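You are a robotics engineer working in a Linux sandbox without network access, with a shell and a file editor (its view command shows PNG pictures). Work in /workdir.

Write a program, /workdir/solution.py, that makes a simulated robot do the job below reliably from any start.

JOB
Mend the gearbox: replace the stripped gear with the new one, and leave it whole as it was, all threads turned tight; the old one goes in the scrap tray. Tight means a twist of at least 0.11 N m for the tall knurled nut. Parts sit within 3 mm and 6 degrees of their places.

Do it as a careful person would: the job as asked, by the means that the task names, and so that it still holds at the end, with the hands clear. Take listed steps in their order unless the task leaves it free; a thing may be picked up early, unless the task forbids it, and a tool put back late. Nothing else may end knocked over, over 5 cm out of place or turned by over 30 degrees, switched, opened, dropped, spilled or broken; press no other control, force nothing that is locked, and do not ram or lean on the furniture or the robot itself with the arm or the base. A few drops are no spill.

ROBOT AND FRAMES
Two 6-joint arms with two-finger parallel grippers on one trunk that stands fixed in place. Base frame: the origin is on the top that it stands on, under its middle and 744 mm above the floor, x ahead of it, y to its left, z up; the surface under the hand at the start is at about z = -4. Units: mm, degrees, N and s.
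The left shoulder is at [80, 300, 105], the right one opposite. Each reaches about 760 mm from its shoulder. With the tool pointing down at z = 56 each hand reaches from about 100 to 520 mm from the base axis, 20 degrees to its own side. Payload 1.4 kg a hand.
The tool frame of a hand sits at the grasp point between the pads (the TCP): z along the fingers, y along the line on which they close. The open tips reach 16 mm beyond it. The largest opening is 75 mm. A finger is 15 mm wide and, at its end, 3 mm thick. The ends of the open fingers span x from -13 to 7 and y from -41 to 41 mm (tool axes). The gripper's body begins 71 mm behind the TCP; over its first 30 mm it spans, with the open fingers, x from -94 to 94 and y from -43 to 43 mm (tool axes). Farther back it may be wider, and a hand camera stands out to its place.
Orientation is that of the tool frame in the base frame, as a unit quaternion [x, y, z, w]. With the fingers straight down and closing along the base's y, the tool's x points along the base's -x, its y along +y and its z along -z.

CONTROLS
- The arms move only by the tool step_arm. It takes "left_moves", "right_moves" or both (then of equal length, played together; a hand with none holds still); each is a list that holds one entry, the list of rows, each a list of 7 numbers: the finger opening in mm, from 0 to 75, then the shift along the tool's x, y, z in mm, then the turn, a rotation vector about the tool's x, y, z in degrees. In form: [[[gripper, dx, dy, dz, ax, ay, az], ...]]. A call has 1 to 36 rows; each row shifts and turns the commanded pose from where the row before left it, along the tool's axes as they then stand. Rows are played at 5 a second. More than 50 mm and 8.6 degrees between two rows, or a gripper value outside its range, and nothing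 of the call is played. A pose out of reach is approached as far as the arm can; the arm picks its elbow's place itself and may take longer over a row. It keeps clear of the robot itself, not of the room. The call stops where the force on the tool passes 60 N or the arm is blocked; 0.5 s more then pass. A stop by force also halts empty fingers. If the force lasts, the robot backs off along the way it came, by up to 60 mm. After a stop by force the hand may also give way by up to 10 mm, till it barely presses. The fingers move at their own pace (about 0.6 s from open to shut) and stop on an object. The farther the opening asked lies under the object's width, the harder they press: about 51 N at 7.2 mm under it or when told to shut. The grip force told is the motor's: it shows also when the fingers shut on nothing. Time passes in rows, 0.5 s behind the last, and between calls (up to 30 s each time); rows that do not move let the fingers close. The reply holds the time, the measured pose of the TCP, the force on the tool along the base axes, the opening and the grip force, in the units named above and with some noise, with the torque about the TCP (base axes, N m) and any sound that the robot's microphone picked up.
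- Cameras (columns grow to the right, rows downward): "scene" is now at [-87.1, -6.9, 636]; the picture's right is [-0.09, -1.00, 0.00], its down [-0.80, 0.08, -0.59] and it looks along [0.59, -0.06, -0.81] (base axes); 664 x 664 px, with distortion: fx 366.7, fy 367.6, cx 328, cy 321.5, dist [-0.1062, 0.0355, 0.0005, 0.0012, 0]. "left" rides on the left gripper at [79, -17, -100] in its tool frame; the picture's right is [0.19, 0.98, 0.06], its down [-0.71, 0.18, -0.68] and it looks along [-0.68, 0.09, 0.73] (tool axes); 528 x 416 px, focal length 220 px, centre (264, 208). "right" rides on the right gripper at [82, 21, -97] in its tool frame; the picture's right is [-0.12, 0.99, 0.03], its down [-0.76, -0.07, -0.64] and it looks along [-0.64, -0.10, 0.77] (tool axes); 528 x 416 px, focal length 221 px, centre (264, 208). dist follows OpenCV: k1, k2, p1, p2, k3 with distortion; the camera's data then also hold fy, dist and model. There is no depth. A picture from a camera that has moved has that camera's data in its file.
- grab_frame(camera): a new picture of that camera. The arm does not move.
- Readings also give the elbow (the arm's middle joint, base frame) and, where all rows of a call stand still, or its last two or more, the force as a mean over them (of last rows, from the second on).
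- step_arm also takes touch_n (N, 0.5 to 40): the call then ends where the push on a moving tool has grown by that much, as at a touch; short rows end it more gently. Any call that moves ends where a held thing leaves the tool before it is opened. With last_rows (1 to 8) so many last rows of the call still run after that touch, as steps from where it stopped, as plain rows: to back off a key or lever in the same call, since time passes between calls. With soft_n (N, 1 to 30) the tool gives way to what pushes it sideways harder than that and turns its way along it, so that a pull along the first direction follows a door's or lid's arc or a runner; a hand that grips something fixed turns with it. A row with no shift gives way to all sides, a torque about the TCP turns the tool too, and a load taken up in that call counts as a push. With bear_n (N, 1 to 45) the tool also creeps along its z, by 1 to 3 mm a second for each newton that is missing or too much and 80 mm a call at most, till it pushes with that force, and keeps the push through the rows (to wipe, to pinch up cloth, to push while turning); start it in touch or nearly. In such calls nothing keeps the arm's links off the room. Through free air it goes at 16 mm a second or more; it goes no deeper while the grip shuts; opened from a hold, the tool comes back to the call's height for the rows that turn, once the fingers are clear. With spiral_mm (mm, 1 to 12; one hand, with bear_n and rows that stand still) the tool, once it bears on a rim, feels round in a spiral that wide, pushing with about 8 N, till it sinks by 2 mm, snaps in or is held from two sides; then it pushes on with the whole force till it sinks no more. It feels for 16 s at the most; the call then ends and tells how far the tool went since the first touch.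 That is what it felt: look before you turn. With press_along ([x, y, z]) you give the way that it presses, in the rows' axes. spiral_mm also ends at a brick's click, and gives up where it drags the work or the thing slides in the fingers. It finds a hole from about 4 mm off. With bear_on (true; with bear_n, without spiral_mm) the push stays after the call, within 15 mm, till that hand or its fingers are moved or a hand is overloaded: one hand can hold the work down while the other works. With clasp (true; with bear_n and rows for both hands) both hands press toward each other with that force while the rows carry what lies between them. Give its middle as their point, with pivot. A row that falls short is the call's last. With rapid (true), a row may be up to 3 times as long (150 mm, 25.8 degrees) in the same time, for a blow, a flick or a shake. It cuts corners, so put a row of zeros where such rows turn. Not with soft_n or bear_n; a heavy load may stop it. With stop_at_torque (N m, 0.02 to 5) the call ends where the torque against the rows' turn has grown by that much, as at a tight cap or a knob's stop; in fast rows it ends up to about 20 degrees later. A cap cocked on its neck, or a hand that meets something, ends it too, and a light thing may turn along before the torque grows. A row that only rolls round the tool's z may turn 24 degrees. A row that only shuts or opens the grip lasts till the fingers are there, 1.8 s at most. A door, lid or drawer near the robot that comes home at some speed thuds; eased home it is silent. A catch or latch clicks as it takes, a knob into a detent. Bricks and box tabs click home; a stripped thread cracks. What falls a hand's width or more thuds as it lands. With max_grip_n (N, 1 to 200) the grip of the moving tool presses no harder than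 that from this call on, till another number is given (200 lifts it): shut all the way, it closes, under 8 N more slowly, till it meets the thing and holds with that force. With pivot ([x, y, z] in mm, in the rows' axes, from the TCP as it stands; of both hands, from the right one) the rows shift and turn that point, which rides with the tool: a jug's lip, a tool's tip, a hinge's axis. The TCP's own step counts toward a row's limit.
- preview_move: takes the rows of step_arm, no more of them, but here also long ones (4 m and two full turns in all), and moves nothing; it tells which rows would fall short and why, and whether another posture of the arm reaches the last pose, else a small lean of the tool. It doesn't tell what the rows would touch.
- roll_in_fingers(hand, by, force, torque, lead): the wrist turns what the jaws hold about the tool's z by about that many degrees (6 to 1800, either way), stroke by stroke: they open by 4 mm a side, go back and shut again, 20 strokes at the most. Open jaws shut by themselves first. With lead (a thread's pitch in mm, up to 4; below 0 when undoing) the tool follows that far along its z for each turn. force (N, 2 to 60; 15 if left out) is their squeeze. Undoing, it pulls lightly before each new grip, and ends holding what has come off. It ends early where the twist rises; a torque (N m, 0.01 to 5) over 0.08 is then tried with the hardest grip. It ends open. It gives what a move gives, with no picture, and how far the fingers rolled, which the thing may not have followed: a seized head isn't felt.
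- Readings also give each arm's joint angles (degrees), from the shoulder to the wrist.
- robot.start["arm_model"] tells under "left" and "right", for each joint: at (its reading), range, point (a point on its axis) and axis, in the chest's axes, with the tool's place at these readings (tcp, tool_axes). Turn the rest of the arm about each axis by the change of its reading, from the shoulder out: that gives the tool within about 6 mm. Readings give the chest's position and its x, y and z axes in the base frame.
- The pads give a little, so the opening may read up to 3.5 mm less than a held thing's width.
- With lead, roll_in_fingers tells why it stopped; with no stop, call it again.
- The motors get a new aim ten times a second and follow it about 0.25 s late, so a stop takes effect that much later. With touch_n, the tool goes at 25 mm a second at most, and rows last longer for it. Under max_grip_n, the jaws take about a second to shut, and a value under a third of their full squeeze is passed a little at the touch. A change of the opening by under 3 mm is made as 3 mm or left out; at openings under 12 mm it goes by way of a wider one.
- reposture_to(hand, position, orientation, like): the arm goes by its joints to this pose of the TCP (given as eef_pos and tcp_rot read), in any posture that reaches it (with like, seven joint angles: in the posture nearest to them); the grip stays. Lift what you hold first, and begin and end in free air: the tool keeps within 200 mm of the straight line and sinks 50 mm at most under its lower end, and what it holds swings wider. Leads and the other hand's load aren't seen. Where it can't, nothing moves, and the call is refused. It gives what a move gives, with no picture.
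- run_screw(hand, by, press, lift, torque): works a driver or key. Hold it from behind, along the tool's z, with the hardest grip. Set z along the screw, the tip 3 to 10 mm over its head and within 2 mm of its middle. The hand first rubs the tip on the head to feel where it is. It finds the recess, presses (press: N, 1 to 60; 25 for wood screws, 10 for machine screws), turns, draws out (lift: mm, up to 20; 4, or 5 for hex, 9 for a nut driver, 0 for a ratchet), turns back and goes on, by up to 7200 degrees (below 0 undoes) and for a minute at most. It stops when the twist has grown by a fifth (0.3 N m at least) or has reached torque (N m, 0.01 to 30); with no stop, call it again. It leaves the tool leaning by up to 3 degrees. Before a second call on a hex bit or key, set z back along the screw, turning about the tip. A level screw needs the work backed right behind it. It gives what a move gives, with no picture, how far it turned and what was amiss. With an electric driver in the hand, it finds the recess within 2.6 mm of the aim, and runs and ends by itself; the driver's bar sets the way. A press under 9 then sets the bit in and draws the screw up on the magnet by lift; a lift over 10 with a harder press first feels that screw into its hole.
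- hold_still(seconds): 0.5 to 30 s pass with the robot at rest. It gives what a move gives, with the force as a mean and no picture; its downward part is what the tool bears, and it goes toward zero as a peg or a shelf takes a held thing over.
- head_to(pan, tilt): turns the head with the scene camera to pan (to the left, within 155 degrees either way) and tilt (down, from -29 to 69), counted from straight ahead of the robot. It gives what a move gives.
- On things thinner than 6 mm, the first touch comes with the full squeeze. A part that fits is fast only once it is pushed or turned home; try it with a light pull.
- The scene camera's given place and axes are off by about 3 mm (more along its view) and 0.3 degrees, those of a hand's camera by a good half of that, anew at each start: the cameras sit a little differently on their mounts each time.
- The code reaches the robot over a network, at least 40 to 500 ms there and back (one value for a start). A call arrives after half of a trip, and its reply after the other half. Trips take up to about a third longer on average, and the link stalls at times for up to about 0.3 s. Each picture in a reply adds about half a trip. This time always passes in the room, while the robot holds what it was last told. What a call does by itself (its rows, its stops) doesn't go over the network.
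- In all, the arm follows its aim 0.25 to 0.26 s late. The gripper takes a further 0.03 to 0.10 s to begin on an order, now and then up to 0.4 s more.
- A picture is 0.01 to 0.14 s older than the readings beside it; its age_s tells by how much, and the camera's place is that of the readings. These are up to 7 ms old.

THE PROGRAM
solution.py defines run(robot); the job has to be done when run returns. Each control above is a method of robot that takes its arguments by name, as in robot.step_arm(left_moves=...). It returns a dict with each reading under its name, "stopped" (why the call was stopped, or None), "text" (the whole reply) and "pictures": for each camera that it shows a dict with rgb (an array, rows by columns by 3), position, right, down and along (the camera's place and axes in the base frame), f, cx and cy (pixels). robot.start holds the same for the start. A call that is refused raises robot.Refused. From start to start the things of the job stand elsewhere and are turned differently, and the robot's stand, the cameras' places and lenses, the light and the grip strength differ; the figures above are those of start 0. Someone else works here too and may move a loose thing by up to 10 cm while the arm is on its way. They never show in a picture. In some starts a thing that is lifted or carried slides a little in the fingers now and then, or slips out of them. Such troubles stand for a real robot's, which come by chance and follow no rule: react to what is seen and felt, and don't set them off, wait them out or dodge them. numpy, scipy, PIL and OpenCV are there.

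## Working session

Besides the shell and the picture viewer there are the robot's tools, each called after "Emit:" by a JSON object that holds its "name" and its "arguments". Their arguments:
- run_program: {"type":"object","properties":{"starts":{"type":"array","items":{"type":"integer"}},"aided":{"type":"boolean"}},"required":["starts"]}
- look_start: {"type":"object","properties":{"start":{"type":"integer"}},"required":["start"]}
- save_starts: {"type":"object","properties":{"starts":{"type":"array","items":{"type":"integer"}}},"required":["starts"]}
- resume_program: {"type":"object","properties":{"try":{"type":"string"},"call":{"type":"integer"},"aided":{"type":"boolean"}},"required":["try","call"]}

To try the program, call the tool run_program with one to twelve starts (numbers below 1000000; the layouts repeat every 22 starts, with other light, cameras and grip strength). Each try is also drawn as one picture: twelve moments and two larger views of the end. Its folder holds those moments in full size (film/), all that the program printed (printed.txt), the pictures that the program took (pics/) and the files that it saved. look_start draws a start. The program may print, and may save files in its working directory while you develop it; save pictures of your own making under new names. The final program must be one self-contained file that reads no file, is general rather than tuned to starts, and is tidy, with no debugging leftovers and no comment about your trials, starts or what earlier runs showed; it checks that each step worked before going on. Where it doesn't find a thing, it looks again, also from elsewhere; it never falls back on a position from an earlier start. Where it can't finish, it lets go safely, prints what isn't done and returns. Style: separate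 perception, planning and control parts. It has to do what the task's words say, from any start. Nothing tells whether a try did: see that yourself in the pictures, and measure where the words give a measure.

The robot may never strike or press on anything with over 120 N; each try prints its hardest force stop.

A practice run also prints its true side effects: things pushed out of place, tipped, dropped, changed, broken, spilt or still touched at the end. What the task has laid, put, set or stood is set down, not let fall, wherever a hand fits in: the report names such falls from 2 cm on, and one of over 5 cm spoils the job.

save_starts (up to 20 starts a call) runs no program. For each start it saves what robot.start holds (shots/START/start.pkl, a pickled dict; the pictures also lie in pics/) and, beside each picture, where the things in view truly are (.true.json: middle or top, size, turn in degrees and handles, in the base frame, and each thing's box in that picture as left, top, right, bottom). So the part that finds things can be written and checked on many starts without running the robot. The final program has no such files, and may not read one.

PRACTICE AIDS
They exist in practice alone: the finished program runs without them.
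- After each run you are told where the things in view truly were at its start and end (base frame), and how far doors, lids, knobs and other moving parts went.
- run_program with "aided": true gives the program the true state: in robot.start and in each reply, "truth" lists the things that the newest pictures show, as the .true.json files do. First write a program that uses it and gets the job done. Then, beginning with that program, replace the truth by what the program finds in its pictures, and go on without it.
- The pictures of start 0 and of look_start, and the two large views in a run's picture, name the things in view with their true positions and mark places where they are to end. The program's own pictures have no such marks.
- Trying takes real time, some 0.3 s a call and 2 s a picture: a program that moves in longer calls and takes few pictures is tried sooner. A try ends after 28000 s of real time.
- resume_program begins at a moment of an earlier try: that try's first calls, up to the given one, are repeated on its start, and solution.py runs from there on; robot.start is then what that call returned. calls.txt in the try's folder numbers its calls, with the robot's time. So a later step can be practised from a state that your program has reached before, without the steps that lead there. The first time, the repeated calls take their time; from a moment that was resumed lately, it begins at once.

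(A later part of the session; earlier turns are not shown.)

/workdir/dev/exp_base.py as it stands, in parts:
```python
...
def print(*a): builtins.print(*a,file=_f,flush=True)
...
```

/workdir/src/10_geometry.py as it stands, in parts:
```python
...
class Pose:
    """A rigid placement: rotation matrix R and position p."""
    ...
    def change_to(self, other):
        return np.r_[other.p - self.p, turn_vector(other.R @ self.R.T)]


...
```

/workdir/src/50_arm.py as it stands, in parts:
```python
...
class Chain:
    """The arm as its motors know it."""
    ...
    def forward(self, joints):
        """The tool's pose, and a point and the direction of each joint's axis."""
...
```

```bash
cd /workdir && cat dev/exp_base.py dev/exp1.py dev/lib.py dev/grid.py dev/zoom.py
```

```text
import pickle,time,builtins
_f=open('log.txt','w')
def print(*a): builtins.print(*a,file=_f,flush=True)
np.set_printoptions(precision=2,suppress=True,linewidth=200)
STIFF=np.array([80,80,80,10,10,10.])
class Arm:
    def __init__(self,rig,side):
        self.rig,self.side=rig,side
        s=rig.robot.start0
        self.chain=Chain(s['arm_model'][side],Pose(np.array(s['chest axes']).T,s['chest position']))
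        self.joints=None
        self.take(s)
        self.estimate=HandEstimate(self.chain,self.read.inv@Picture(s['pictures'][side]).pose)
        self.opening=75.;self.command=self.read;self.aim=self.read;self.trim=np.zeros(6);self.qc=self.joints
    def take(self,r):
        g=lambda k:r[f'{self.side}_{k}']
        self.read=Pose(Rotation.from_quat(g('tcp_rot')).as_matrix(),g('eef_pos'))
        q=self.chain.inverse(self.read,np.array(g('joint angles'))[Chain.USED])
        if self.joints is not None: self.estimate.moved(q-self.joints)
        self.joints=q;self.width=g('width');self.force=np.array(g('ft_force'));self.torque=np.array(g('wrist_torque'));self.squeeze=g('finger_force')
    @property
    def tool(self): return self.estimate.true_tool(self.joints)
    def send(self,qs,**k):
        rows=[]
        for q in qs:
            g=self.chain.forward(q)[0];d=self.command.change_to(g)
            n=int(max(np.linalg.norm(d[:3])/45,np.linalg.norm(d[3:])/(25 if k.get('rapid') else 8.5)))+1;c0=self.command
            for i in range(n):
                c=c0.nudged(d*(i+1)/n);e=self.command.inv@c;self.command=c
                rows.append([float(self.opening),*map(float,e.p),*map(float,turn_vector(e.R))])
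        self.qc=qs[-1]
        for i in range(0,len(rows),36): r=self.rig.call('step_arm',**{self.side+'_moves':[rows[i:i+36]]},**k)
        self.rig.log.append((self.rig.tag,self.qc,self.joints,np.array(r.get(self.side+'_mean force',self.force)),self.torque,self.width))
        return r
    def follow(self,poses,push=None,rest=0,**k):
        qs=[];q=self.joints
        for p in poses:
            q=self.estimate.joints_for(p,q)
            qs.append(q+self.trim+(0 if push is None else np.degrees(np.degrees(self.chain.slopes(q)[1][:3]).T@push/1000/STIFF)))
        self.aim=poses[-1]
        return self.send(qs+qs[-1:]*rest,**k)
    def move(self,goal,step=25,**k):
        d=self.aim.change_to(goal);n=int(max(np.linalg.norm(d[:3])/step,np.linalg.norm(d[3:])/8))+1
        self.trim=np.zeros(6)
        return self.follow([self.aim.nudged(d*(i+1)/n) for i in range(n)],**k)
    def roll(self,by,step=8,rise=0,**k):
        n=int(abs(by)/step)+1;self.trim=np.zeros(6)
        return self.follow([self.aim.nudged(np.array([0,0,rise,0,0,by])*(i+1)/n) for i in range(n)],**k)
    def grip(self,w,**k):
        self.opening=w;return self.send([self.qc]*2,**k)
    def picture(self):
        r=self.rig.call('grab_frame',camera=self.side);pic=Picture(r['pictures'][self.side]);pic.pose=self.tool@self.estimate.mount();return pic
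    def fingers(self,pic):
        e=self.estimate;M=e.mount();old=pic.pose;pic.pose=M;b=Body(gripper(self.width));f=lambda m:Outline(pic,[b.at(m)])
        sp=np.diag([2,2,2,.05,.05,.05])
        m,o,c=fit_motion(pic,f,np.zeros(3),sp*2,seek(f(Pose()),np.zeros(3),sp,self.rig.rng,600))
        seen=M.inv@about(np.zeros(3),m)
        e.observe(lambda s:Pose().change_to(e.mount(s)@seen),c+np.diag([.2,.2,.2,9,9,9])**2)
        print('fingers',m,o.agreement(),e.state[e.MOUNT]);pic.pose=self.tool@e.mount()
    def look(self,shapes,fingers=False,screens=()):
        pic=self.picture();rig=self.rig;e=self.estimate
        if fingers:self.fingers(pic)
        T=self.tool;s0=rig.s*(1+e.state[e.SIZE]/100);M=e.mount();bs=[Body(FRAME,rig.G,s0)]+([Body(LID,rig.G.shifted(Z*RIM*s0),s0)] if shapes else [])
        def seen(st):
            C=e.true_tool(self.joints,st)@e.mount(st)
            return Pose(C.R,rig.G.p+(C.p-rig.G.p)*s0/(rig.s*(1+st[e.SIZE]/100)))@M.inv
        sp=np.linalg.cholesky(e.doubt(lambda st:T.change_to(seen(st)))+np.diag([1,1,1,.3,.3,.3])**2)
        sc=[Body(gripper(self.width),T),*screens]
        f=lambda m:Outline(pic,[b.at(m@b.pose) for b in bs],sc)
        m,o,c=fit_motion(pic,f,T.p,sp*4,seek(f(Pose()),T.p,sp,rig.rng))
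        Tm=about(T.p,m).inv@T
        if o.agreement()>.5: e.observe(lambda st:Tm.change_to(seen(st)),c*2+np.diag([.12]*3+[.06]*3)**2)
        print('  look',rig.n,len(o),round(o.agreement(),2),m,'size',round(e.state[e.SIZE],2))
        pic.pose=self.tool@e.mount()
        rig.views.append(dict(rgb=pic.rgb,f=pic.focal[0],cam=(pic.pose.R,pic.pose.p),tool=(self.tool.R,self.tool.p),w=self.width,G=(rig.G.R,rig.G.p),s=self.scale,n=rig.n,truth=rig.truth,tag=rig.tag))
        return pic
    @property
    def scale(self): return self.rig.s*(1+self.estimate.state[27]/100)
    def settle(self,goal,tol=.5,n=6):
        for i in range(n):
            d=self.tool.change_to(goal)
            if np.linalg.norm(d[:2])<tol and abs(d[2])<2*tol and np.abs(d[3:]).max()<.7:break
            if i: self.trim=np.clip(self.trim+self.estimate.joints_for(goal,self.joints)-self.joints,-1.5,1.5);self.follow([goal])
            else: self.move(goal,step=4)
        print('  settled',i,self.tool.change_to(goal))
    def say(self,t,r=None):
        T=self.rig.G.inv@self.tool
        print(t,'#%d'%self.rig.n,'tip',T(Z*TIP),'ax',T.R[:2,2]*57.3,'w',self.width,'sq',self.squeeze,'F',self.force,'M',self.torque,'j6',round(self.joints[5]),(r and r['stopped'] or '')[:60])
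        if r:
            for l in r['text'].splitlines():
                if not l.startswith(('left_','right_','clock','chest','head','left joints','right joints','stopped in')):print('     >',l)
class Rig:
    def __init__(self,robot):
        self.robot=robot;robot.start0=robot.start;self.rng=np.random.default_rng(0);self.n=0;self.views=[];self.log=[];self.tag=''
        self.truth=t=robot.start['truth']
        g=lambda n:[x for x in t if x['name']==n]
        l=g('gearbox lid')[0];n=g('tall knurled nut')
        c=np.mean([x['centre'] for x in [l]+n],0);c[2]=g('scrap tray')[0]['foot_top_z'][0]
        self.G,self.s=upright(c,l['yaw']),l['size'][0]/118
        self.left,self.right=Arm(self,'left'),Arm(self,'right')
        self.left.estimate.covariance[27,27]=1
    def call(self,name,**k):
        r=getattr(self.robot,name)(**k);self.n+=1
        if 'left_eef_pos' in r: self.left.take(r);self.right.take(r)
        if r.get('truth'):self.truth=r['truth']
        return r
    def tell(self,name='nut'):
        c=[x for x in self.truth if name in x['name'] and 'centre' in x]
        if c:
            x=min(c,key=lambda x:np.linalg.norm(self.left.tool.p-x['centre']));print('      T',x['name'][-8:],self.G.inv(x['centre']).round(1),x['yaw'],x['tilt'])
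def down(az):
    x=level(az);return np.c_[x,np.cross(-Z,x),-Z]
def run(robot):
  rig=Rig(robot)
  try:
    a=rig.left;G=rig.G;yaw=heading(G.R@X)
    a.fingers(Picture(robot.start['pictures']['left']))
    a.move(a.aim.shifted([-10,0,35]))
    home=heading(a.chain.points[0]-G.p)
    for az,off in((60,[-20,-30,150]),(-50,[20,-10,145]),(0,[30,0,140])):
        a.move(Pose(down(home+az),G(off)),rest=2);a.look(1,True)
    q0=a.qc;rig.tag='sweep'
    for d in list(np.arange(0,1.3,.15))+list(np.arange(1.05,-1.3,-.15))+list(np.arange(-1.05,.1,.15)): a.send([q0+d])
    for tag,pat in(('d1',[1,-1,.8,-.8,.6,-.6,.5,-.5,.4,-.4,.3,-.3,0]),('d2',np.repeat([1,-.9,.75,-.6,.5,-.42,.35,-.3,0],2)),('slow',None)):
      rig.tag=tag
      for i in range(6):
        q=q0+rig.rng.normal(size=6)*1.2
        a.send([q+x*np.array([.7,-1,1,1,1,1]) for x in pat] if pat is not None else list(np.linspace(a.qc,q,6)[1:]))
    s=a.scale;top=G(np.array([48,0,RIM+EAR+NUT_HEIGHT])*s)
    a.opening=26;rig.tag=''
    a.settle(Pose(down(home),top+Z*(TIP+4)));a.look(1);rig.tell()
    a.settle(Pose(down(home),top+Z*(TIP-9)));a.grip(0);a.say('shut')
    q0=a.qc
    for j in range(5):
        rig.tag='stiff%d'%j
        for d in(1,2,1,0,-1,-2,-1,0): a.send([q0+np.eye(6)[j]*d*(1 if j<3 else 2)]*4)
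    for g in(15,25,35,200):
        a.grip(26);a.settle(Pose(down(home+40),top+Z*(TIP-9)));a.grip(0,max_grip_n=g);a.say('shut');rig.tell();rig.tag='twist%d'%g
        o=[]
        for d in(1,1,1,1,2,2,4,4,8,8,16,16):
            r=a.roll(-d);o.append((a.torque[2],(a.qc-a.joints)[5]))
            if 'sound' in r['text'] or 'crack' in r['text']: a.say('',r)
        print(np.array(o).T);a.say('twisted',r);rig.tell()
        for t in(.06,.12,.2):
            r=rig.call('step_arm',left_moves=[[[0,0,0,0,0,0,2]]*10],stop_at_torque=t);a.say('torque stop %g'%t,r)
            d=a.command.change_to(a.read);a.command=a.command.nudged(np.r_[0,0,0,-a.command.R[:,2]*d[5]]);a.qc=a.chain.inverse(a.command,a.joints)
        a.aim=a.tool;rig.tell()
    a.grip(26);a.move(a.aim.shifted(Z*25))
  finally: pickle.dump(rig.log,open('log.pkl','wb'))
import glob,pickle,sys,json,os
for f in sorted(glob.glob('/workdir/src/[0-8]*.py')): exec(compile(open(f).read(),f,'exec'))
sys.path.insert(0,'/workdir/dev')
from grid import grid
np.set_printoptions(precision=2,suppress=True,linewidth=200)
def draw(pic,outs,sc=2,box=None,gamma=.8,txt=None):
    x0,y0,x1,y1=box or (0,0,*pic.size)
    x0=max(0,int(x0));y0=max(0,int(y0));x1=int(x1);y1=int(y1)
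    im=cv2.resize(pic.rgb[y0:y1,x0:x1,::-1],None,fx=sc,fy=sc,interpolation=cv2.INTER_CUBIC)
    im=(255*(im/255.)**gamma).astype(np.uint8)
    for o in outs:
        m=np.abs(o.misfit(o.pixels))
        for p,w,e in zip(o.pixels,o.weight,m):
            c=(0,255,0) if w>0 and e<.8 else (0,0,255)
            q=((p-[x0,y0]+.5)*sc-.5)
            cv2.circle(im,(int(q[0]*16),int(q[1]*16)),12 if sc>1 else 4,c,-1,cv2.LINE_AA,4)
    if txt: cv2.putText(im,txt,(3,14),0,.45,(0,255,255),1)
    return im
def mkpic(rgb,f,R,p):
    return Picture(dict(rgb=rgb,f=f,cx=264,cy=208,right=R[:,0],down=R[:,1],along=R[:,2],position=p))
import sys,cv2,numpy as np
def grid(ims,cols,out):
    h=max(i.shape[0] for i in ims);w=max(i.shape[1] for i in ims)
    ims=[cv2.copyMakeBorder(i,0,h-i.shape[0],0,w-i.shape[1],0) for i in ims]
    while len(ims)%cols: ims.append(ims[0]*0)
    cv2.imwrite(out,np.vstack([np.hstack(ims[i:i+cols]) for i in range(0,len(ims),cols)]))
if __name__=='__main__':
    cols=int(sys.argv[1]);sc=float(sys.argv[2]);ims=[];crop=None;a=sys.argv[3:]
    if ',' in a[0]: crop=list(map(int,a[0].split(',')));a=a[1:]
    for f in a:
        im=cv2.imread(f)
        if crop: im=im[crop[1]:crop[3],crop[0]:crop[2]]
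        im=cv2.resize(im,None,fx=sc,fy=sc,interpolation=cv2.INTER_CUBIC if sc>1 else cv2.INTER_AREA)
        cv2.putText(im,f.split('/')[-1][:-4],(3,14),0,.45,(0,255,255),1);ims.append(im)
    grid(ims,cols,'/workdir/dev/a.png')
import sys,cv2,numpy as np
def zoom(im,box,sc,step=20,gamma=1.0):
    x0,y0,x1,y1=box
    im=cv2.resize(im[y0:y1,x0:x1],None,fx=sc,fy=sc,interpolation=cv2.INTER_CUBIC)
    im=(255*(im/255.)**gamma).astype(np.uint8)
    for x in range((x0//step+1)*step,x1,step):
        u=int((x-x0+.5)*sc);cv2.line(im,(u,0),(u,8),(0,255,255));cv2.putText(im,str(x),(u-12,20),0,.4,(0,255,255))
        for y in range((y0//step+1)*step,y1,step): cv2.circle(im,(u,int((y-y0+.5)*sc)),1,(0,255,0),-1)
    for y in range((y0//step+1)*step,y1,step):
        u=int((y-y0+.5)*sc);cv2.line(im,(0,u),(8,u),(0,255,255));cv2.putText(im,str(y),(10,u+4),0,.4,(0,255,255))
    return im
if __name__=='__main__':
    from grid import grid
    cols=int(sys.argv[1]);sc=int(sys.argv[2]);a=sys.argv[3:]
    grid([zoom(cv2.imread(a[i]),list(map(int,a[i+1].split(','))),sc,gamma=.75) for i in range(0,len(a),2)],cols,'/workdir/dev/a.png')
```

View /workdir/start0/pics/000_scene.png

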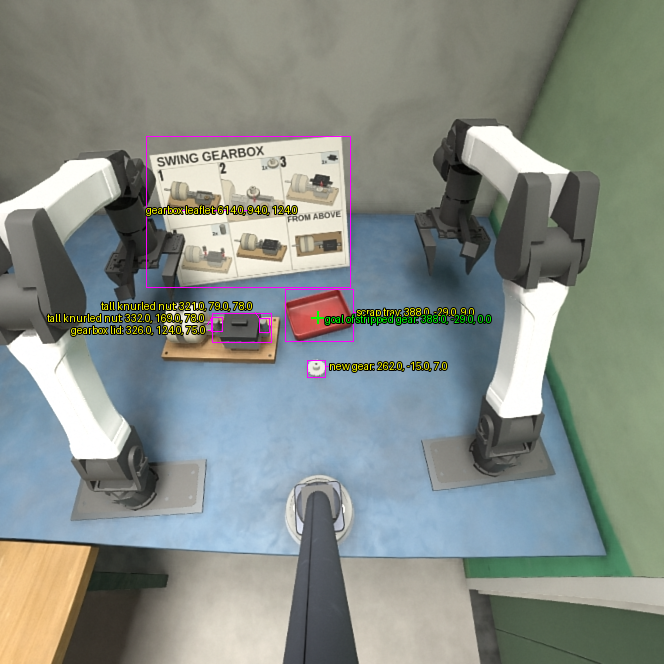

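```bash
cd /workdir && cat shots/0/pics/000_scene.true.json | python3 -c "
import json,sys
d=json.load(sys.stdin)
print(d if isinstance(d,dict) else '\n'.join(map(str,d)))"; ls runs/008_start4 runs/008_start4/pics; head -c 1500 runs/008_start4/calls.txt; cat runs/008_start4/log.txt | head -60
```

```text
{'time_s': 0.0, 'things': [{'name': 'new gear', 'centre': [262.0, -15.0, 7.0], 'size': [34.0, 34.0, 23.0], 'yaw': 78.0, 'tilt': 0, 'foot_top_z': [-4.0, 19.0], 'box': [307, 360, 325, 377]}, {'name': 'gearbox lid', 'centre': [326.0, 124.0, 75.0], 'size': [112.0, 57.0, 28.0], 'yaw': -96.0, 'tilt': 0, 'foot_top_z': [61.0, 90.0], 'box': [212, 313, 271, 342]}, {'name': 'tall knurled nut', 'centre': [332.0, 169.0, 78.0], 'size': [15.0, 15.0, 26.0], 'yaw': -96.0, 'tilt': 0, 'foot_top_z': [65.0, 91.0], 'box': [211, 317, 222, 331]}, {'name': 'tall knurled nut', 'centre': [321.0, 79.0, 78.0], 'size': [15.0, 15.0, 26.0], 'yaw': -96.0, 'tilt': 0, 'foot_top_z': [65.0, 91.0], 'box': [259, 318, 269, 332]}, {'name': 'scrap', 'top': [388.0, -29.0, 0.0], 'size': [122.0, 89.0], 'yaw': 103.0}, {'name': 'scrap tray', 'centre': [388.0, -29.0, 9.0], 'size': [128.0, 94.0, 26.0], 'yaw': 103.0, 'tilt': 0, 'foot_top_z': [-4.0, 22.0], 'box': [285, 289, 353, 341]}, {'name': 'gearbox leaflet', 'centre': [614.0, 94.0, 124.0], 'size': [407.0, 186.0, 257.0], 'yaw': -86.0, 'tilt': 0, 'foot_top_z': [-4.0, 253.0], 'box': [146, 136, 350, 287]}]}
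runs/008_start4:
calls.txt
film
film.png
log.pkl
log.txt
pics
printed.txt
solution.py

runs/008_start4/pics:
000_left.json
000_left.png
000_right.json
000_right.png
000_scene.json
000_scene.png
003_left.json
003_left.png
006_left.json
006_left.png
008_left.json
008_left.png
079_left.json
079_left.png
1 1.2 s step_arm
2 4.0 s step_arm
3 4.3 s grab_frame
4 8.9 s step_arm
5 9.4 s grab_frame
6 12.4 s step_arm
7 12.6 s grab_frame
8 14.0 s step_arm
9 15.0 s step_arm
10 16.0 s step_arm
11 17.0 s step_arm
12 18.0 s step_arm
13 18.9 s step_arm
14 19.9 s step_arm
15 20.9 s step_arm
16 21.9 s step_arm
17 22.9 s step_arm
18 23.9 s step_arm
19 24.9 s step_arm
20 25.9 s step_arm
21 26.9 s step_arm
22 27.8 s step_arm
23 28.8 s step_arm
24 29.8 s step_arm
25 30.8 s step_arm
26 31.8 s step_arm
27 32.8 s step_arm
28 33.7 s step_arm
29 34.7 s step_arm
30 35.7 s step_arm
31 36.7 s step_arm
32 37.7 s step_arm
33 38.6 s step_arm
34 39.6 s step_arm
35 40.6 s step_arm
36 41.6 s step_arm
37 42.6 s step_arm
38 43.6 s step_arm
39 44.6 s step_arm
40 45.6 s step_arm
41 49.0 s step_arm
42 52.4 s step_arm
43 55.8 s step_arm
44 59.2 s step_arm
45 62.6 s step_arm
46 66.0 s step_arm
47 70.4 s step_arm
48 75.0 s step_arm
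49 79.7 s step_arm
50 84.0 s step_arm
51 88.4 s step_arm
52 92.9 s step_arm
53 94.7 s step_arm
54 96.5 s step_arm
55 98.3 s step_arm
56 100.1 s step_arm
57 101.9 s step_arm
58 103.7 s step_arm
59 106.1 s step_arm
60 107.1 s step_arm
61 108.1 s step_arm
62 109.0 s step_arm
63 109.3 s grab_frame
64 111.3 s step_arm
65 112.3 s step_arm
66 113.3 s step_arm
67 114.3 s step_arm
68 115.3 s step_arm
69 116.7 s step_arm
70 118.3 s step_arm
71 119.8 s step_arm
72 121.4 s step_arm
73 123.0 s step_arm
74 124.6 s step_arm
75 126.2 s step_arm
76 127.8 s step_arm
77 129.4 s step_arm
78 131.0 s step_arm
7fingers [-1.35 -2.05 -0.37 -0.04 -0.    0.03] 0.9539473684210527 [ 1.33  2.02  0.36  0.   -0.   -0.  ]
fingers [ 0.01 -0.04 -0.05 -0.04 -0.    0.03] 0.875 [ 1.33  2.04  0.38  0.    0.   -0.  ]
  look 3 584 0.85 [ 0.6   1.09  0.64  0.64  1.22 -1.64] size 0.04
fingers [-0.03 -0.02 -0.09 -0.03 -0.    0.01] 0.881578947368421 [ 1.34  2.05  0.41  0.   -0.01 -0.01]
  look 5 365 0.83 [-0.3   0.14  0.77 -0.18  0.26  0.1 ] size -0.48
fingers [ 0.05 -0.02 -0.11 -0.04  0.    0.03] 0.8618421052631579 [ 1.34  2.05  0.43 -0.06  0.09 -0.  ]
  look 7 504 0.87 [ 0.97  0.96 -0.22  0.03  0.03  0.29] size -0.64
  settled 4 [ 0.07 -0.1   0.86 -0.04 -0.03 -0.18]
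  look 63 437 0.86 [-0.46 -0.24 -0.43  0.06  0.04 -0.05] size -0.42
      T rled nut [47.7  0.2 88. ] 94.0 0
  settled 5 [ 0.14  0.07 -0.18  0.05  0.19 -0.1 ]
shut #69 tip [47.38 -0.54 88.8 ] ax [0.13 0.04] w 14.2 sq 49.7 F [-0.7 -0.3  0.5] M [-0.11  0.06 -0.01] j6 5 
  settled 2 [ 0.01 -0.47 -0.71 -0.2   0.35 -0.33]
shut #113 tip [47.16  0.27 89.16] ax [0.16 0.24] w 14.9 sq 13.2 F [ 0.5  0.5 -0.5] M [-0.03  0.01 -0.03] j6 40 
      T rled nut [47.7  0.2 88. ] 99.0 0
[[ 0.05  0.    0.03 -0.03  0.05  0.01  0.02  0.06  0.03  0.08  0.07  0.06]
 [-0.33 -0.57 -0.21 -0.35 -0.41 -0.6  -0.3  -0.27 -0.5  -0.55 -0.22 -0.47]]
twisted #125 tip [47.66 -0.34 88.8 ] ax [-0.17 -0.55] w 14.9 sq 12.6 F [-0.5 -0.7  0.2] M [ 0.   -0.06  0.06] j6 -16 
      T rled nut [47.7  0.2 88. ] 37.0 0
torque stop 0.06 #126 tip [47.61 -0.23 88.61] ax [-0.05 -0.7 ] w 14.9 sq 12.9 F [ 0.2 -0.3 -0.7] M [ 0.   -0.15  0.03] j6 -34 
torque stop 0.12 #127 tip [47.68 -0.18 88.36] ax [-0.3  -0.56] w 14.9 sq 12.8 F [-0.2 -1.4 -0.8] M [ 0.04 -0.16  0.  ] j6 -52 
torque stop 0.2 #128 tip [47.46  0.1  88.07] ax [ 0.04 -0.46] w 14.9 sq 12.5 F [ 2.5 -3.1  1.1] M [0.05 0.01 0.02] j6 -71 
      T rled nut [47.7  0.2 87. ] -20.0 0
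  settled 2 [-0.2  -0.17 -0.42  0.15  0.25 -0.22]
shut #132 tip [46.86  0.26 88.85] ax [0.16 0.13] w 14.5 sq 26.5 F [-1.6  2.6  0.2] M [ 0.01  0.07 -0.04] j6 40 
      T rled nut [47.7  0.2 87. ] -20.0 0
[[ 0.02  0.02  0.03  0.01  0.    0.05  0.01  0.07  0.02 -0.01  0.02  0.02]
 [ 0.1   0.28 -0.1   0.05 -0.1   0.    0.17  0.1  -0.   -0.1   0.23 -0.14]]
twisted #144 tip [48.36 -0.14 88.71] ax [-0.21 -0.39] w 14.5 sq 25.9 F [ 1.  -2.   1.7] M [-0.02 -0.05  0.02] j6 -16 
      T rled nut [47.7  0.2 87. ] -81.0 0
torque stop 0.06 #145 tip [48.17 -0.06 88.72] ax [-0.24 -0.22] w 14.5 sq 25.7 F [ 4.5 -3.4  2.8] M [-0.01  0.22  0.04] j6 -34 
torque stop 0.12 #146 tip [47.36 -0.11 88.37] ax [-0.35 -0.3 ] w 14.5 sq 25.7 F [-2.4  1.9 -0.8] M [0.02 0.04 0.06] j6 -52 
torque stop 0.2 #147 tip [47.39 -0.13 88.16] ax [-0.17 -0.56] w 14.5 sq 25.6 F [-0.8  3.2  0.2] M [-0.14 -0.02 -0.02] j6 -72 
      T rled nut [47.7  0.2 87. ] -138.0 0
  settled 3 [ 0.1   0.14  0.11 -0.07  0.02 -0.1 ]
shut #152 tip [46.87  0.28 88.75] ax [0.16 0.25] w 14.5 sq 32.1 F [-0.4 -1.  -0.4] M [ 0.05  0.04 -0.04] j6 40 
      T rled nut [47.7  0.2 87. ] -138.0 0
[[ 0.03  0.    0.03 -0.02 -0.03  0.06  0.02  0.01  0.07  0.04  0.01  0.02]
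 [-0.17 -0.31 -0.31  0.12  0.1  -0.21 -0.13 -0.08 -0.16 -0.01  0.05 -0.12]]
twisted #164 tip [47.51 -0.41 88.39] ax [-0.37 -0.42] w 14.5 sq 31.8 F [0.6 0.1 0.3] M [-0.05 -0.05  0.02] j6 -17 
      T rled nut [47.7  0.2 87. ] 161.0 0
torque stop 0.06 #165 tip [47.61 -0.15 88.3 ] ax [-0.47 -0.31] w 14.5 sq 32.5 F [ 1.7 -1.1  1.8] M [ 0.01 -0.03  0.03] j6 -34 
torque stop 0.12 #166 tip [47.44 -0.33 88.06] ax [-0.44 -0.37] w 14.5 sq 31.5 F [-3.5  3.4  0.9] M [-0.03 -0.21  0.05] j6 -52 
torque stop 0.2 #167 tip [47.7  -0.15 87.77] ax [-0.12 -0.15] w 14.2 sq 31.3 F [-1.2  2.1 -0.6] M [ 0.01 -0.04  0.02] j6 -71 
      T rled nut [47.7  0.2 87. ] 104.0 0
  settled 3 [-0.2   0.34 -0.1  -0.19  0.12 -0.1 ]
shut #172 tip [46.73  0.18 88.82] ax [-0.41  0.25] w 14.2 sq 50.2 F [0.6 1.  0.8] M [-0.23  0.01  0.03] j6 40 
      T rled nut [47.7  0.2 87. ] 105.0 0
[[ 0.04 -0.02  0.01  0.04  0.05  0.07  0.04  0.02  0.03  0.02  0.05  0.04]
 [-0.34 -0.4  -0.5  -0.4  -0.3  -0.22 -0.33 -0.42 -0.31 -0.08 -0.22 -0.52]]
twisted #184 tip [47.63 -0.4  88.28] ax [-0.72 -0.34] w 14.2 sq 49.8 F [ 1.5  1.9 -0.4] M [-0.11 -0.04  0.04] j6 -16 
      T rled nut [47.7  0.2 87. ] 43.0 0
torque stop 0.06 #185 tip [47.58 -0.44 88.4 ] ax [-0.56 -0.24] w 14.2 sq 50.2 F [ 0.4 -1.6 -0.2] M [ 0.06 -0.13  0.06] j6 -34 
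torque stop 0.12 #186 tip [47.44 -0.09 88.24] ax [-0.89 -0.15] w 14.2 sq 50.5 F [0.9 0.7 0.1] M [-0.19 -0.18  0.  ] j6 -52 
torque stop 0.2 #187 tip [47.29  0.39 87.85] ax [-0.68 -0.06] w 14.2 sq 50.6 F [0.6 0.3 0. ] M [-0.07  0.01  0.06] j6 -71 
      T rled nut [47.7  0.2 87. ] -14.0 0
```

```bash
cd /workdir/dev && cat > t.py <<'E'
exec(open('lib.py').read())
for st in (0,4):
    s=pickle.load(open(f'../shots/{st}/start.pkl','rb'))
    ch=Chain(s['arm_model']['left'],Pose(np.array(s['chest axes']).T,s['chest position']))
    L=pickle.load(open(f'../runs/008_start{st}/log.pkl','rb'))
    print(st,s['left_eef_pos'],s['left_joint angles'])
    for i,(tag,qc,q,F,M,w) in enumerate(L[:72]):
        if i<6 or i%4==0 or i>55:
            C=ch.forward(qc)[0];R=ch.forward(q)[0]
            print(i,tag,qc.round(0),(q-qc),C.change_to(R))
E
python3 t.py; cat ../shots/0/start.pkl | python3 -c "
import pickle,sys
s=pickle.load(sys.stdin.buffer);print(s['text'][:1500]);print(s['arm_model']['left'])"
```

```text
0 [395.8, 296.7, 108.5] [0.4, 25.7, 0.0, 77.0, 78.9, 89.9, 0.5]
0  [ 0. 24. 71. 86. 90.  1.] [ 0.04  0.3   0.33 -0.1  -0.   -0.07] [-0.55 -0.2  -2.84 -0.    0.53 -0.11]
1  [26.  8. 91. 81. 90. 52.] [-0.25 -0.26  0.72 -0.55 -0.17 -0.45] [-0.3   1.16 -1.76 -0.2  -0.01 -0.2 ]
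2  [ 39.  21.  77.  86.  86. -40.] [-0.13 -0.06  0.14 -0.05 -0.03  0.23] [-0.1   0.69 -0.22  0.02  0.05  0.35]
3  [35. 27. 69. 88. 86.  5.] [ 0.01 -0.3   0.25 -0.01 -0.07 -0.33] [-0.85  0.57  0.77 -0.12 -0.01 -0.33]
4 sweep [35. 27. 69. 88. 86.  5.] [ 0.01 -0.3   0.25 -0.01 -0.07 -0.33] [-0.85  0.57  0.77 -0.12 -0.01 -0.33]
5 sweep [35. 27. 69. 88. 86.  5.] [ 0.15 -0.4   0.44 -0.41  0.18  0.15] [-0.34 -0.3   0.24 -0.06 -0.41 -0.01]
8 sweep [35. 28. 70. 89. 87.  6.] [-0.22 -0.91  1.24 -1.05 -0.17 -0.12] [-0.02  1.02 -0.32 -0.57 -0.48  0.11]
12 sweep [36. 28. 70. 89. 87.  6.] [-0.23 -1.15  1.36 -1.28 -0.16 -0.25] [ 0.42  0.96  0.18 -0.78 -0.77 -0.  ]
16 sweep [35. 28. 70. 89. 87.  6.] [ 0.03 -0.9   1.69 -1.54  0.06  0.03] [-0.22  0.12 -2.42 -0.38 -0.65 -0.01]
20 sweep [35. 27. 69. 88. 86.  5.] [-0.18 -0.76  1.58 -1.35 -0.03  0.08] [ 0.15  0.98 -2.53 -0.32 -0.42  0.27]
24 sweep [34. 27. 68. 87. 86.  5.] [ 0.24 -0.6   1.63 -0.97  0.18  0.07] [-2.27  0.41 -3.24  0.19 -0.06 -0.18]
28 sweep [33. 26. 68. 87. 85.  4.] [-0.02 -1.    1.94 -1.62  0.    0.04] [-0.48  0.42 -2.64 -0.37 -0.56  0.06]
32 sweep [34. 27. 68. 87. 86.  5.] [-0.28 -1.24  1.68 -1.68 -0.43 -0.28] [ 0.63  0.31 -0.44 -1.06 -0.8   0.02]
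36 sweep [35. 27. 69. 88. 86.  5.] [-0.23 -1.13  1.9  -1.47 -0.19 -0.44] [-0.45  1.67 -1.73 -0.59 -0.48 -0.19]
40 d1 [32. 28. 67. 88. 89.  6.] [-0.34 -1.29  2.48 -2.59 -0.45 -0.5 ] [ 1.67  0.25 -3.72 -1.13 -0.96 -0.15]
44 d2 [34. 26. 67. 87. 85.  5.] [-0.32 -1.56  2.47 -2.86 -0.27 -0.5 ] [ 2.86 -0.09 -2.22 -1.32 -1.51 -0.18]
48 d2 [33. 29. 69. 88. 86.  5.] [-0.26 -1.33  2.29 -2.59 -0.31 -0.4 ] [ 1.9  -0.2  -3.09 -1.19 -1.19 -0.11]
52 slow [33. 28. 69. 87. 88.  6.] [-0.26 -1.52  2.33 -2.31 -0.78 -0.15] [ 0.02 -0.75 -1.64 -1.49 -0.83  0.16]
56  [37. 30. 71. 84. 86.  8.] [-0.38 -1.55  2.58 -2.78 -0.12 -0.56] [ 2.3   1.15 -3.01 -1.2  -1.33 -0.17]
57  [37. 30. 71. 84. 86.  8.] [-0.45 -1.45  2.34 -2.67 -0.18 -0.57] [ 2.88  1.03 -2.61 -1.27 -1.33 -0.11]
58  [37. 30. 71. 84. 86.  8.] [-0.33 -1.42  2.22 -2.5  -0.15 -0.4 ] [ 2.25  0.61 -2.2  -1.17 -1.27 -0.05]
59  [37. 30. 71. 84. 86.  7.] [-0.21 -1.36  2.21 -2.53 -0.12 -0.22] [ 1.91 -0.06 -2.55 -1.11 -1.27  0.  ]
60  [37. 30. 71. 84. 86.  7.] [-0.16 -1.28  1.97 -2.39 -0.04 -0.11] [ 2.17 -0.44 -1.99 -1.06 -1.35  0.06]
61  [36. 28. 76. 80. 86.  7.] [ 0.02 -0.98  1.9  -2.32 -0.06 -0.13] [ 1.25 -1.19 -3.33 -0.9  -1.1  -0.15]
62  [36. 29. 75. 81. 86.  7.] [-0.26 -1.59  2.43 -2.64 -0.23 -0.37] [ 1.47  0.37 -2.07 -1.28 -1.32 -0.09]
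63  [37. 30. 75. 81. 86.  7.] [-0.32 -1.66  2.26 -2.63 -0.28 -0.5 ] [ 2.16  0.19 -1.09 -1.48 -1.47 -0.15]
64  [37. 30. 75. 81. 86.  8.] [-0.34 -1.59  2.22 -2.56 -0.38 -0.6 ] [ 2.    0.18 -1.28 -1.51 -1.32 -0.23]
65  [37. 30. 75. 81. 87.  8.] [-0.39 -1.53  2.15 -2.51 -0.36 -0.71] [ 2.33  0.49 -1.36 -1.48 -1.3  -0.29]
66  [37. 30. 75. 81. 87.  8.] [-0.42 -1.57  2.17 -2.49 -0.35 -0.8 ] [ 2.39  0.85 -1.16 -1.48 -1.31 -0.35]
67  [37. 30. 75. 81. 87.  8.] [-0.36 -1.33  1.84 -2.19 -0.44 -0.75] [ 2.09  0.25 -1.06 -1.43 -1.09 -0.35]
68 stiff0 [38. 30. 75. 81. 87.  8.] [-1.16 -1.28  1.81 -2.12 -0.24 -0.57] [ 5.27  4.25 -1.16 -1.22 -1.13  0.61]
69 stiff0 [39. 30. 75. 81. 87.  8.] [-1.83 -1.36  1.9  -2.12  0.12 -0.92] [ 8.32  8.48 -1.16 -0.97 -1.32  0.9 ]
70 stiff0 [38. 30. 75. 81. 87.  8.] [-0.86 -1.43  1.97 -2.23  0.16 -0.84] [ 4.77  4.15 -1.16 -0.98 -1.44  0.01]
71 stiff0 [37. 30. 75. 81. 87.  8.] [-0.28 -1.32  1.89 -2.28  0.07 -0.79] [ 2.79  0.95 -1.46 -1.05 -1.42 -0.51]
4 [396.3, 296.1, 108.6] [0.5, 25.8, 0.0, 76.8, 79.0, 89.7, 0.4]
0  [ 0. 24. 71. 86. 90.  0.] [ 0.06  0.21  0.42 -0.09 -0.    0.06] [-0.95 -0.4  -2.64  0.    0.53 -0.  ]
1  [ 27.  -1. 101.  80.  90.  52.] [-0.25  0.63 -0.52  0.17 -0.21 -0.27] [ 1.83 -0.27 -0.19 -0.06  0.34 -0.01]
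2  [ 45.  11.  89.  81.  90. -42.] [-0.15  0.12 -0.27  0.23  0.04  0.2 ] [0.48 0.55 0.63 0.09 0.03 0.35]
3  [38. 17. 83. 82. 90.  2.] [ 0.   -0.21  0.17 -0.05  0.01 -0.45] [-0.23  0.65  0.33 -0.05 -0.07 -0.46]
4 sweep [38. 17. 83. 82. 90.  2.] [ 0.   -0.21  0.17 -0.05  0.01 -0.45] [-0.23  0.65  0.33 -0.05 -0.07 -0.46]
5 sweep [39. 17. 83. 82. 90.  2.] [-0.05 -0.21 -0.03 -0.1   0.03 -0.14] [ 0.63  0.11  1.06 -0.19 -0.29 -0.09]
8 sweep [39. 17. 84. 82. 91.  3.] [-0.26 -0.23  0.07 -0.22 -0.19 -0.24] [ 1.01  0.44  0.66 -0.39 -0.17  0.03]
12 sweep [40. 18. 84. 83. 91.  4.] [-0.08  0.05 -0.29 -0.15 -0.04 -0.38] [ 1.74 -0.69  0.57 -0.3  -0.26 -0.3 ]
16 sweep [39. 17. 84. 82. 91.  3.] [ 0.1   0.66 -0.11  0.32  0.18 -0.08] [-0.39  0.44 -2.44  0.69  0.57 -0.19]
20 sweep [38. 17. 83. 82. 90.  2.] [-0.1   0.5   0.05  0.24  0.05  0.06] [-0.33  1.05 -2.37  0.53  0.58  0.16]
24 sweep [38. 16. 82. 81. 89.  2.] [ 0.13  0.46 -0.11  0.15  0.33  0.4 ] [ 0.02 -0.06 -1.8   0.57  0.21  0.27]
28 sweep [37. 15. 82. 81. 89.  1.] [ 0.28  0.38 -0.06  0.1   0.38  0.21] [-0.32 -0.49 -1.64  0.55  0.11 -0.06]
32 sweep [38. 16. 82. 81. 89.  2.] [-0.17  0.15 -0.31  0.12 -0.21 -0.26] [ 0.92 -0.06  0.5  -0.19  0.09 -0.09]
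36 sweep [38. 17. 83. 82. 90.  2.] [-0.14  0.05 -0.56  0.02 -0.08 -0.24] [ 2.07 -0.75  1.73 -0.37 -0.33 -0.09]
40 d1 [38. 17. 83. 78. 89. -1.] [-0.16  0.36 -0.07  0.16  0.05 -0.22] [ 0.55  1.05 -1.46  0.31  0.31 -0.06]
44 d2 [41. 17. 80. 80. 86.  1.] [-0.19  0.21  0.05 -0.01 -0.1  -0.29] [ 0.67  0.71 -1.23  0.08  0.23 -0.1 ]
48 d2 [37. 17. 80. 82. 90.  2.] [-0.14  0.17  0.11 -0.32  0.15 -0.12] [ 1.63  0.38 -1.51  0.1  -0.12  0.02]
52 slow [39. 16. 81. 80. 89.  1.] [-0.2   0.63 -0.02  0.22  0.39 -0.04] [ 1.09  2.03 -2.97  0.82  0.39  0.18]
56  [41. 19. 86. 77. 90.  5.] [-0.13  0.2  -0.34  0.22  0.29 -0.25] [ 1.58  0.97  0.37  0.26 -0.13 -0.12]
57  [41. 19. 85. 77. 90.  5.] [-0.12  0.17  0.04 -0.09  0.3  -0.06] [ 1.2   1.07 -1.09  0.31 -0.1   0.06]
58  [41. 19. 85. 77. 90.  4.] [-0.14  0.18  0.23 -0.24  0.32  0.1 ] [ 1.12  1.17 -1.95  0.35 -0.08  0.24]
59  [41. 19. 88. 74. 90.  4.] [-0.15 -0.1  -0.14  0.09 -0.05 -0.27] [ 0.73  0.49  1.08 -0.14 -0.08 -0.13]
60  [41. 19. 88. 74. 90.  5.] [-0.24  0.17 -0.28  0.26 -0.03 -0.36] [ 1.07  1.    0.36  0.06  0.14 -0.13]
61  [41. 19. 88. 74. 90.  5.] [-0.29  0.48 -0.29  0.1  -0.07 -0.31] [ 1.66  0.66 -1.32  0.13  0.27 -0.02]
62  [41. 19. 88. 74. 90.  5.] [-0.24  0.64 -0.22 -0.1  -0.08 -0.26] [ 1.84  0.09 -2.54  0.15  0.3  -0.02]
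63  [41. 18. 88. 74. 90.  5.] [-0.18  0.45 -0.04 -0.27  0.01 -0.11] [ 1.7  -0.01 -2.37  0.1   0.1   0.07]
64  [41. 18. 88. 74. 90.  5.] [-0.23  0.44 -0.03 -0.21 -0.14 -0.05] [ 1.3  -0.01 -2.27  0.02  0.25  0.18]
65 stiff0 [42. 18. 88. 74. 90.  5.] [-1.03  0.42  0.03 -0.2  -0.03 -0.32] [ 4.28  3.79 -2.37  0.13  0.21  0.71]
66 stiff0 [43. 18. 88. 74. 90.  5.] [-1.27  0.35  0.04 -0.27  0.88 -1.  ] [ 7.44  6.92 -2.17  0.73 -0.48  0.25]
67 stiff0 [42. 18. 88. 74. 90.  5.] [-0.34  0.24  0.17 -0.39  0.93 -0.96] [ 4.08  3.39 -2.17  0.7  -0.58 -0.64]
68 stiff0 [41. 18. 88. 74. 90.  5.] [ 0.12  0.31  0.12 -0.39  0.67 -0.52] [ 1.9   0.59 -2.37  0.53 -0.4  -0.66]
69 stiff0 [40. 18. 88. 74. 90.  5.] [ 0.35  0.34  0.11 -0.34 -0.35 -0.33] [-1.02 -2.56 -2.37 -0.2   0.31 -0.67]
70 stiff0 [39. 18. 88. 74. 90.  5.] [ 0.98  0.32  0.17 -0.39 -0.71  0.13] [-4.07 -6.28 -2.47 -0.49  0.52 -0.84]
71 stiff0 [40. 18. 88. 74. 90.  5.] [ 0.02  0.4   0.08 -0.28 -0.75  0.17] [-0.92 -2.36 -2.47 -0.45  0.63  0.16]
clock: 0.0
left_eef_pos: [395.8, 296.7, 108.5]
left_tcp_rot: [-0.001, 1.0, -0.001, -0.015]
left_ft_force: [0.4, 0.0, 1.1]
left_wrist_torque: [-0.01, 0.0, 0.01]
left_width: 75.0
left_finger_force: 0.1
left_joint angles: [0.4, 25.7, 0.0, 77.0, 78.9, 89.9, 0.5]
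left_elbow: [193.9, 298.8, 343.1]
right_eef_pos: [398.5, -296.7, 115.6]
right_tcp_rot: [-0.002, 1.0, 0.002, -0.017]
right_ft_force: [0.1, 0.4, 0.2]
right_wrist_torque: [-0.01, -0.02, -0.02]
right_width: 75.0
right_finger_force: 0.0
right_joint angles: [0.4, 26.8, 0.0, 73.9, 81.3, 89.7, 0.2]
right_elbow: [199.1, -299.1, 341.0]
chest position: [-0.1, 0.0, 104.9]
chest axes: [[1.0, 0.0, 0.0], [0.0, 1.0, 0.0], [0.0, 0.0, 1.0]]
head pan, tilt: [-5.4, 53.9]
{'at': [0.44, 25.7, 0.01, 77.04, 78.94, 89.9, 0.5], 'range': [[-148.0, 173.0], [-88.0, 118.0], [0.0, 0.0], [2.0, 175.0], [-88.0, 88.0], [2.0, 178.0], [-118.0, 118.0]], 'point': [[60.0, 300.0, -40.9], [80.0, 299.8, 0.0], [80.0, 299.8, 0.0], [194.5, 298.9, 237.9], [446.7, 297.0, 242.4], [484.0, 296.7, 167.3], [443.5, 297.0, 133.2]], 'axis': [[0.0, 0.0, -1.0], [0.0078, 1.0, 0.0], [0.0, 0.0, 0.0], [0.0078, 1.0, 0.0], [0.0078, 1.0, 0.0], [0.9995, -0.0078, -0.0292], [0.0292, 0.0016, 0.9996]], 'slides': [False, False, False, False, False, False, False], 'tcp': [395.7, 296.7, 3.5], 'tool_axes': [[-0.9996, -0.0009, 0.0292], [-0.001, 1.0, -0.0016], [-0.0292, -0.0016, -0.9996]]}
```

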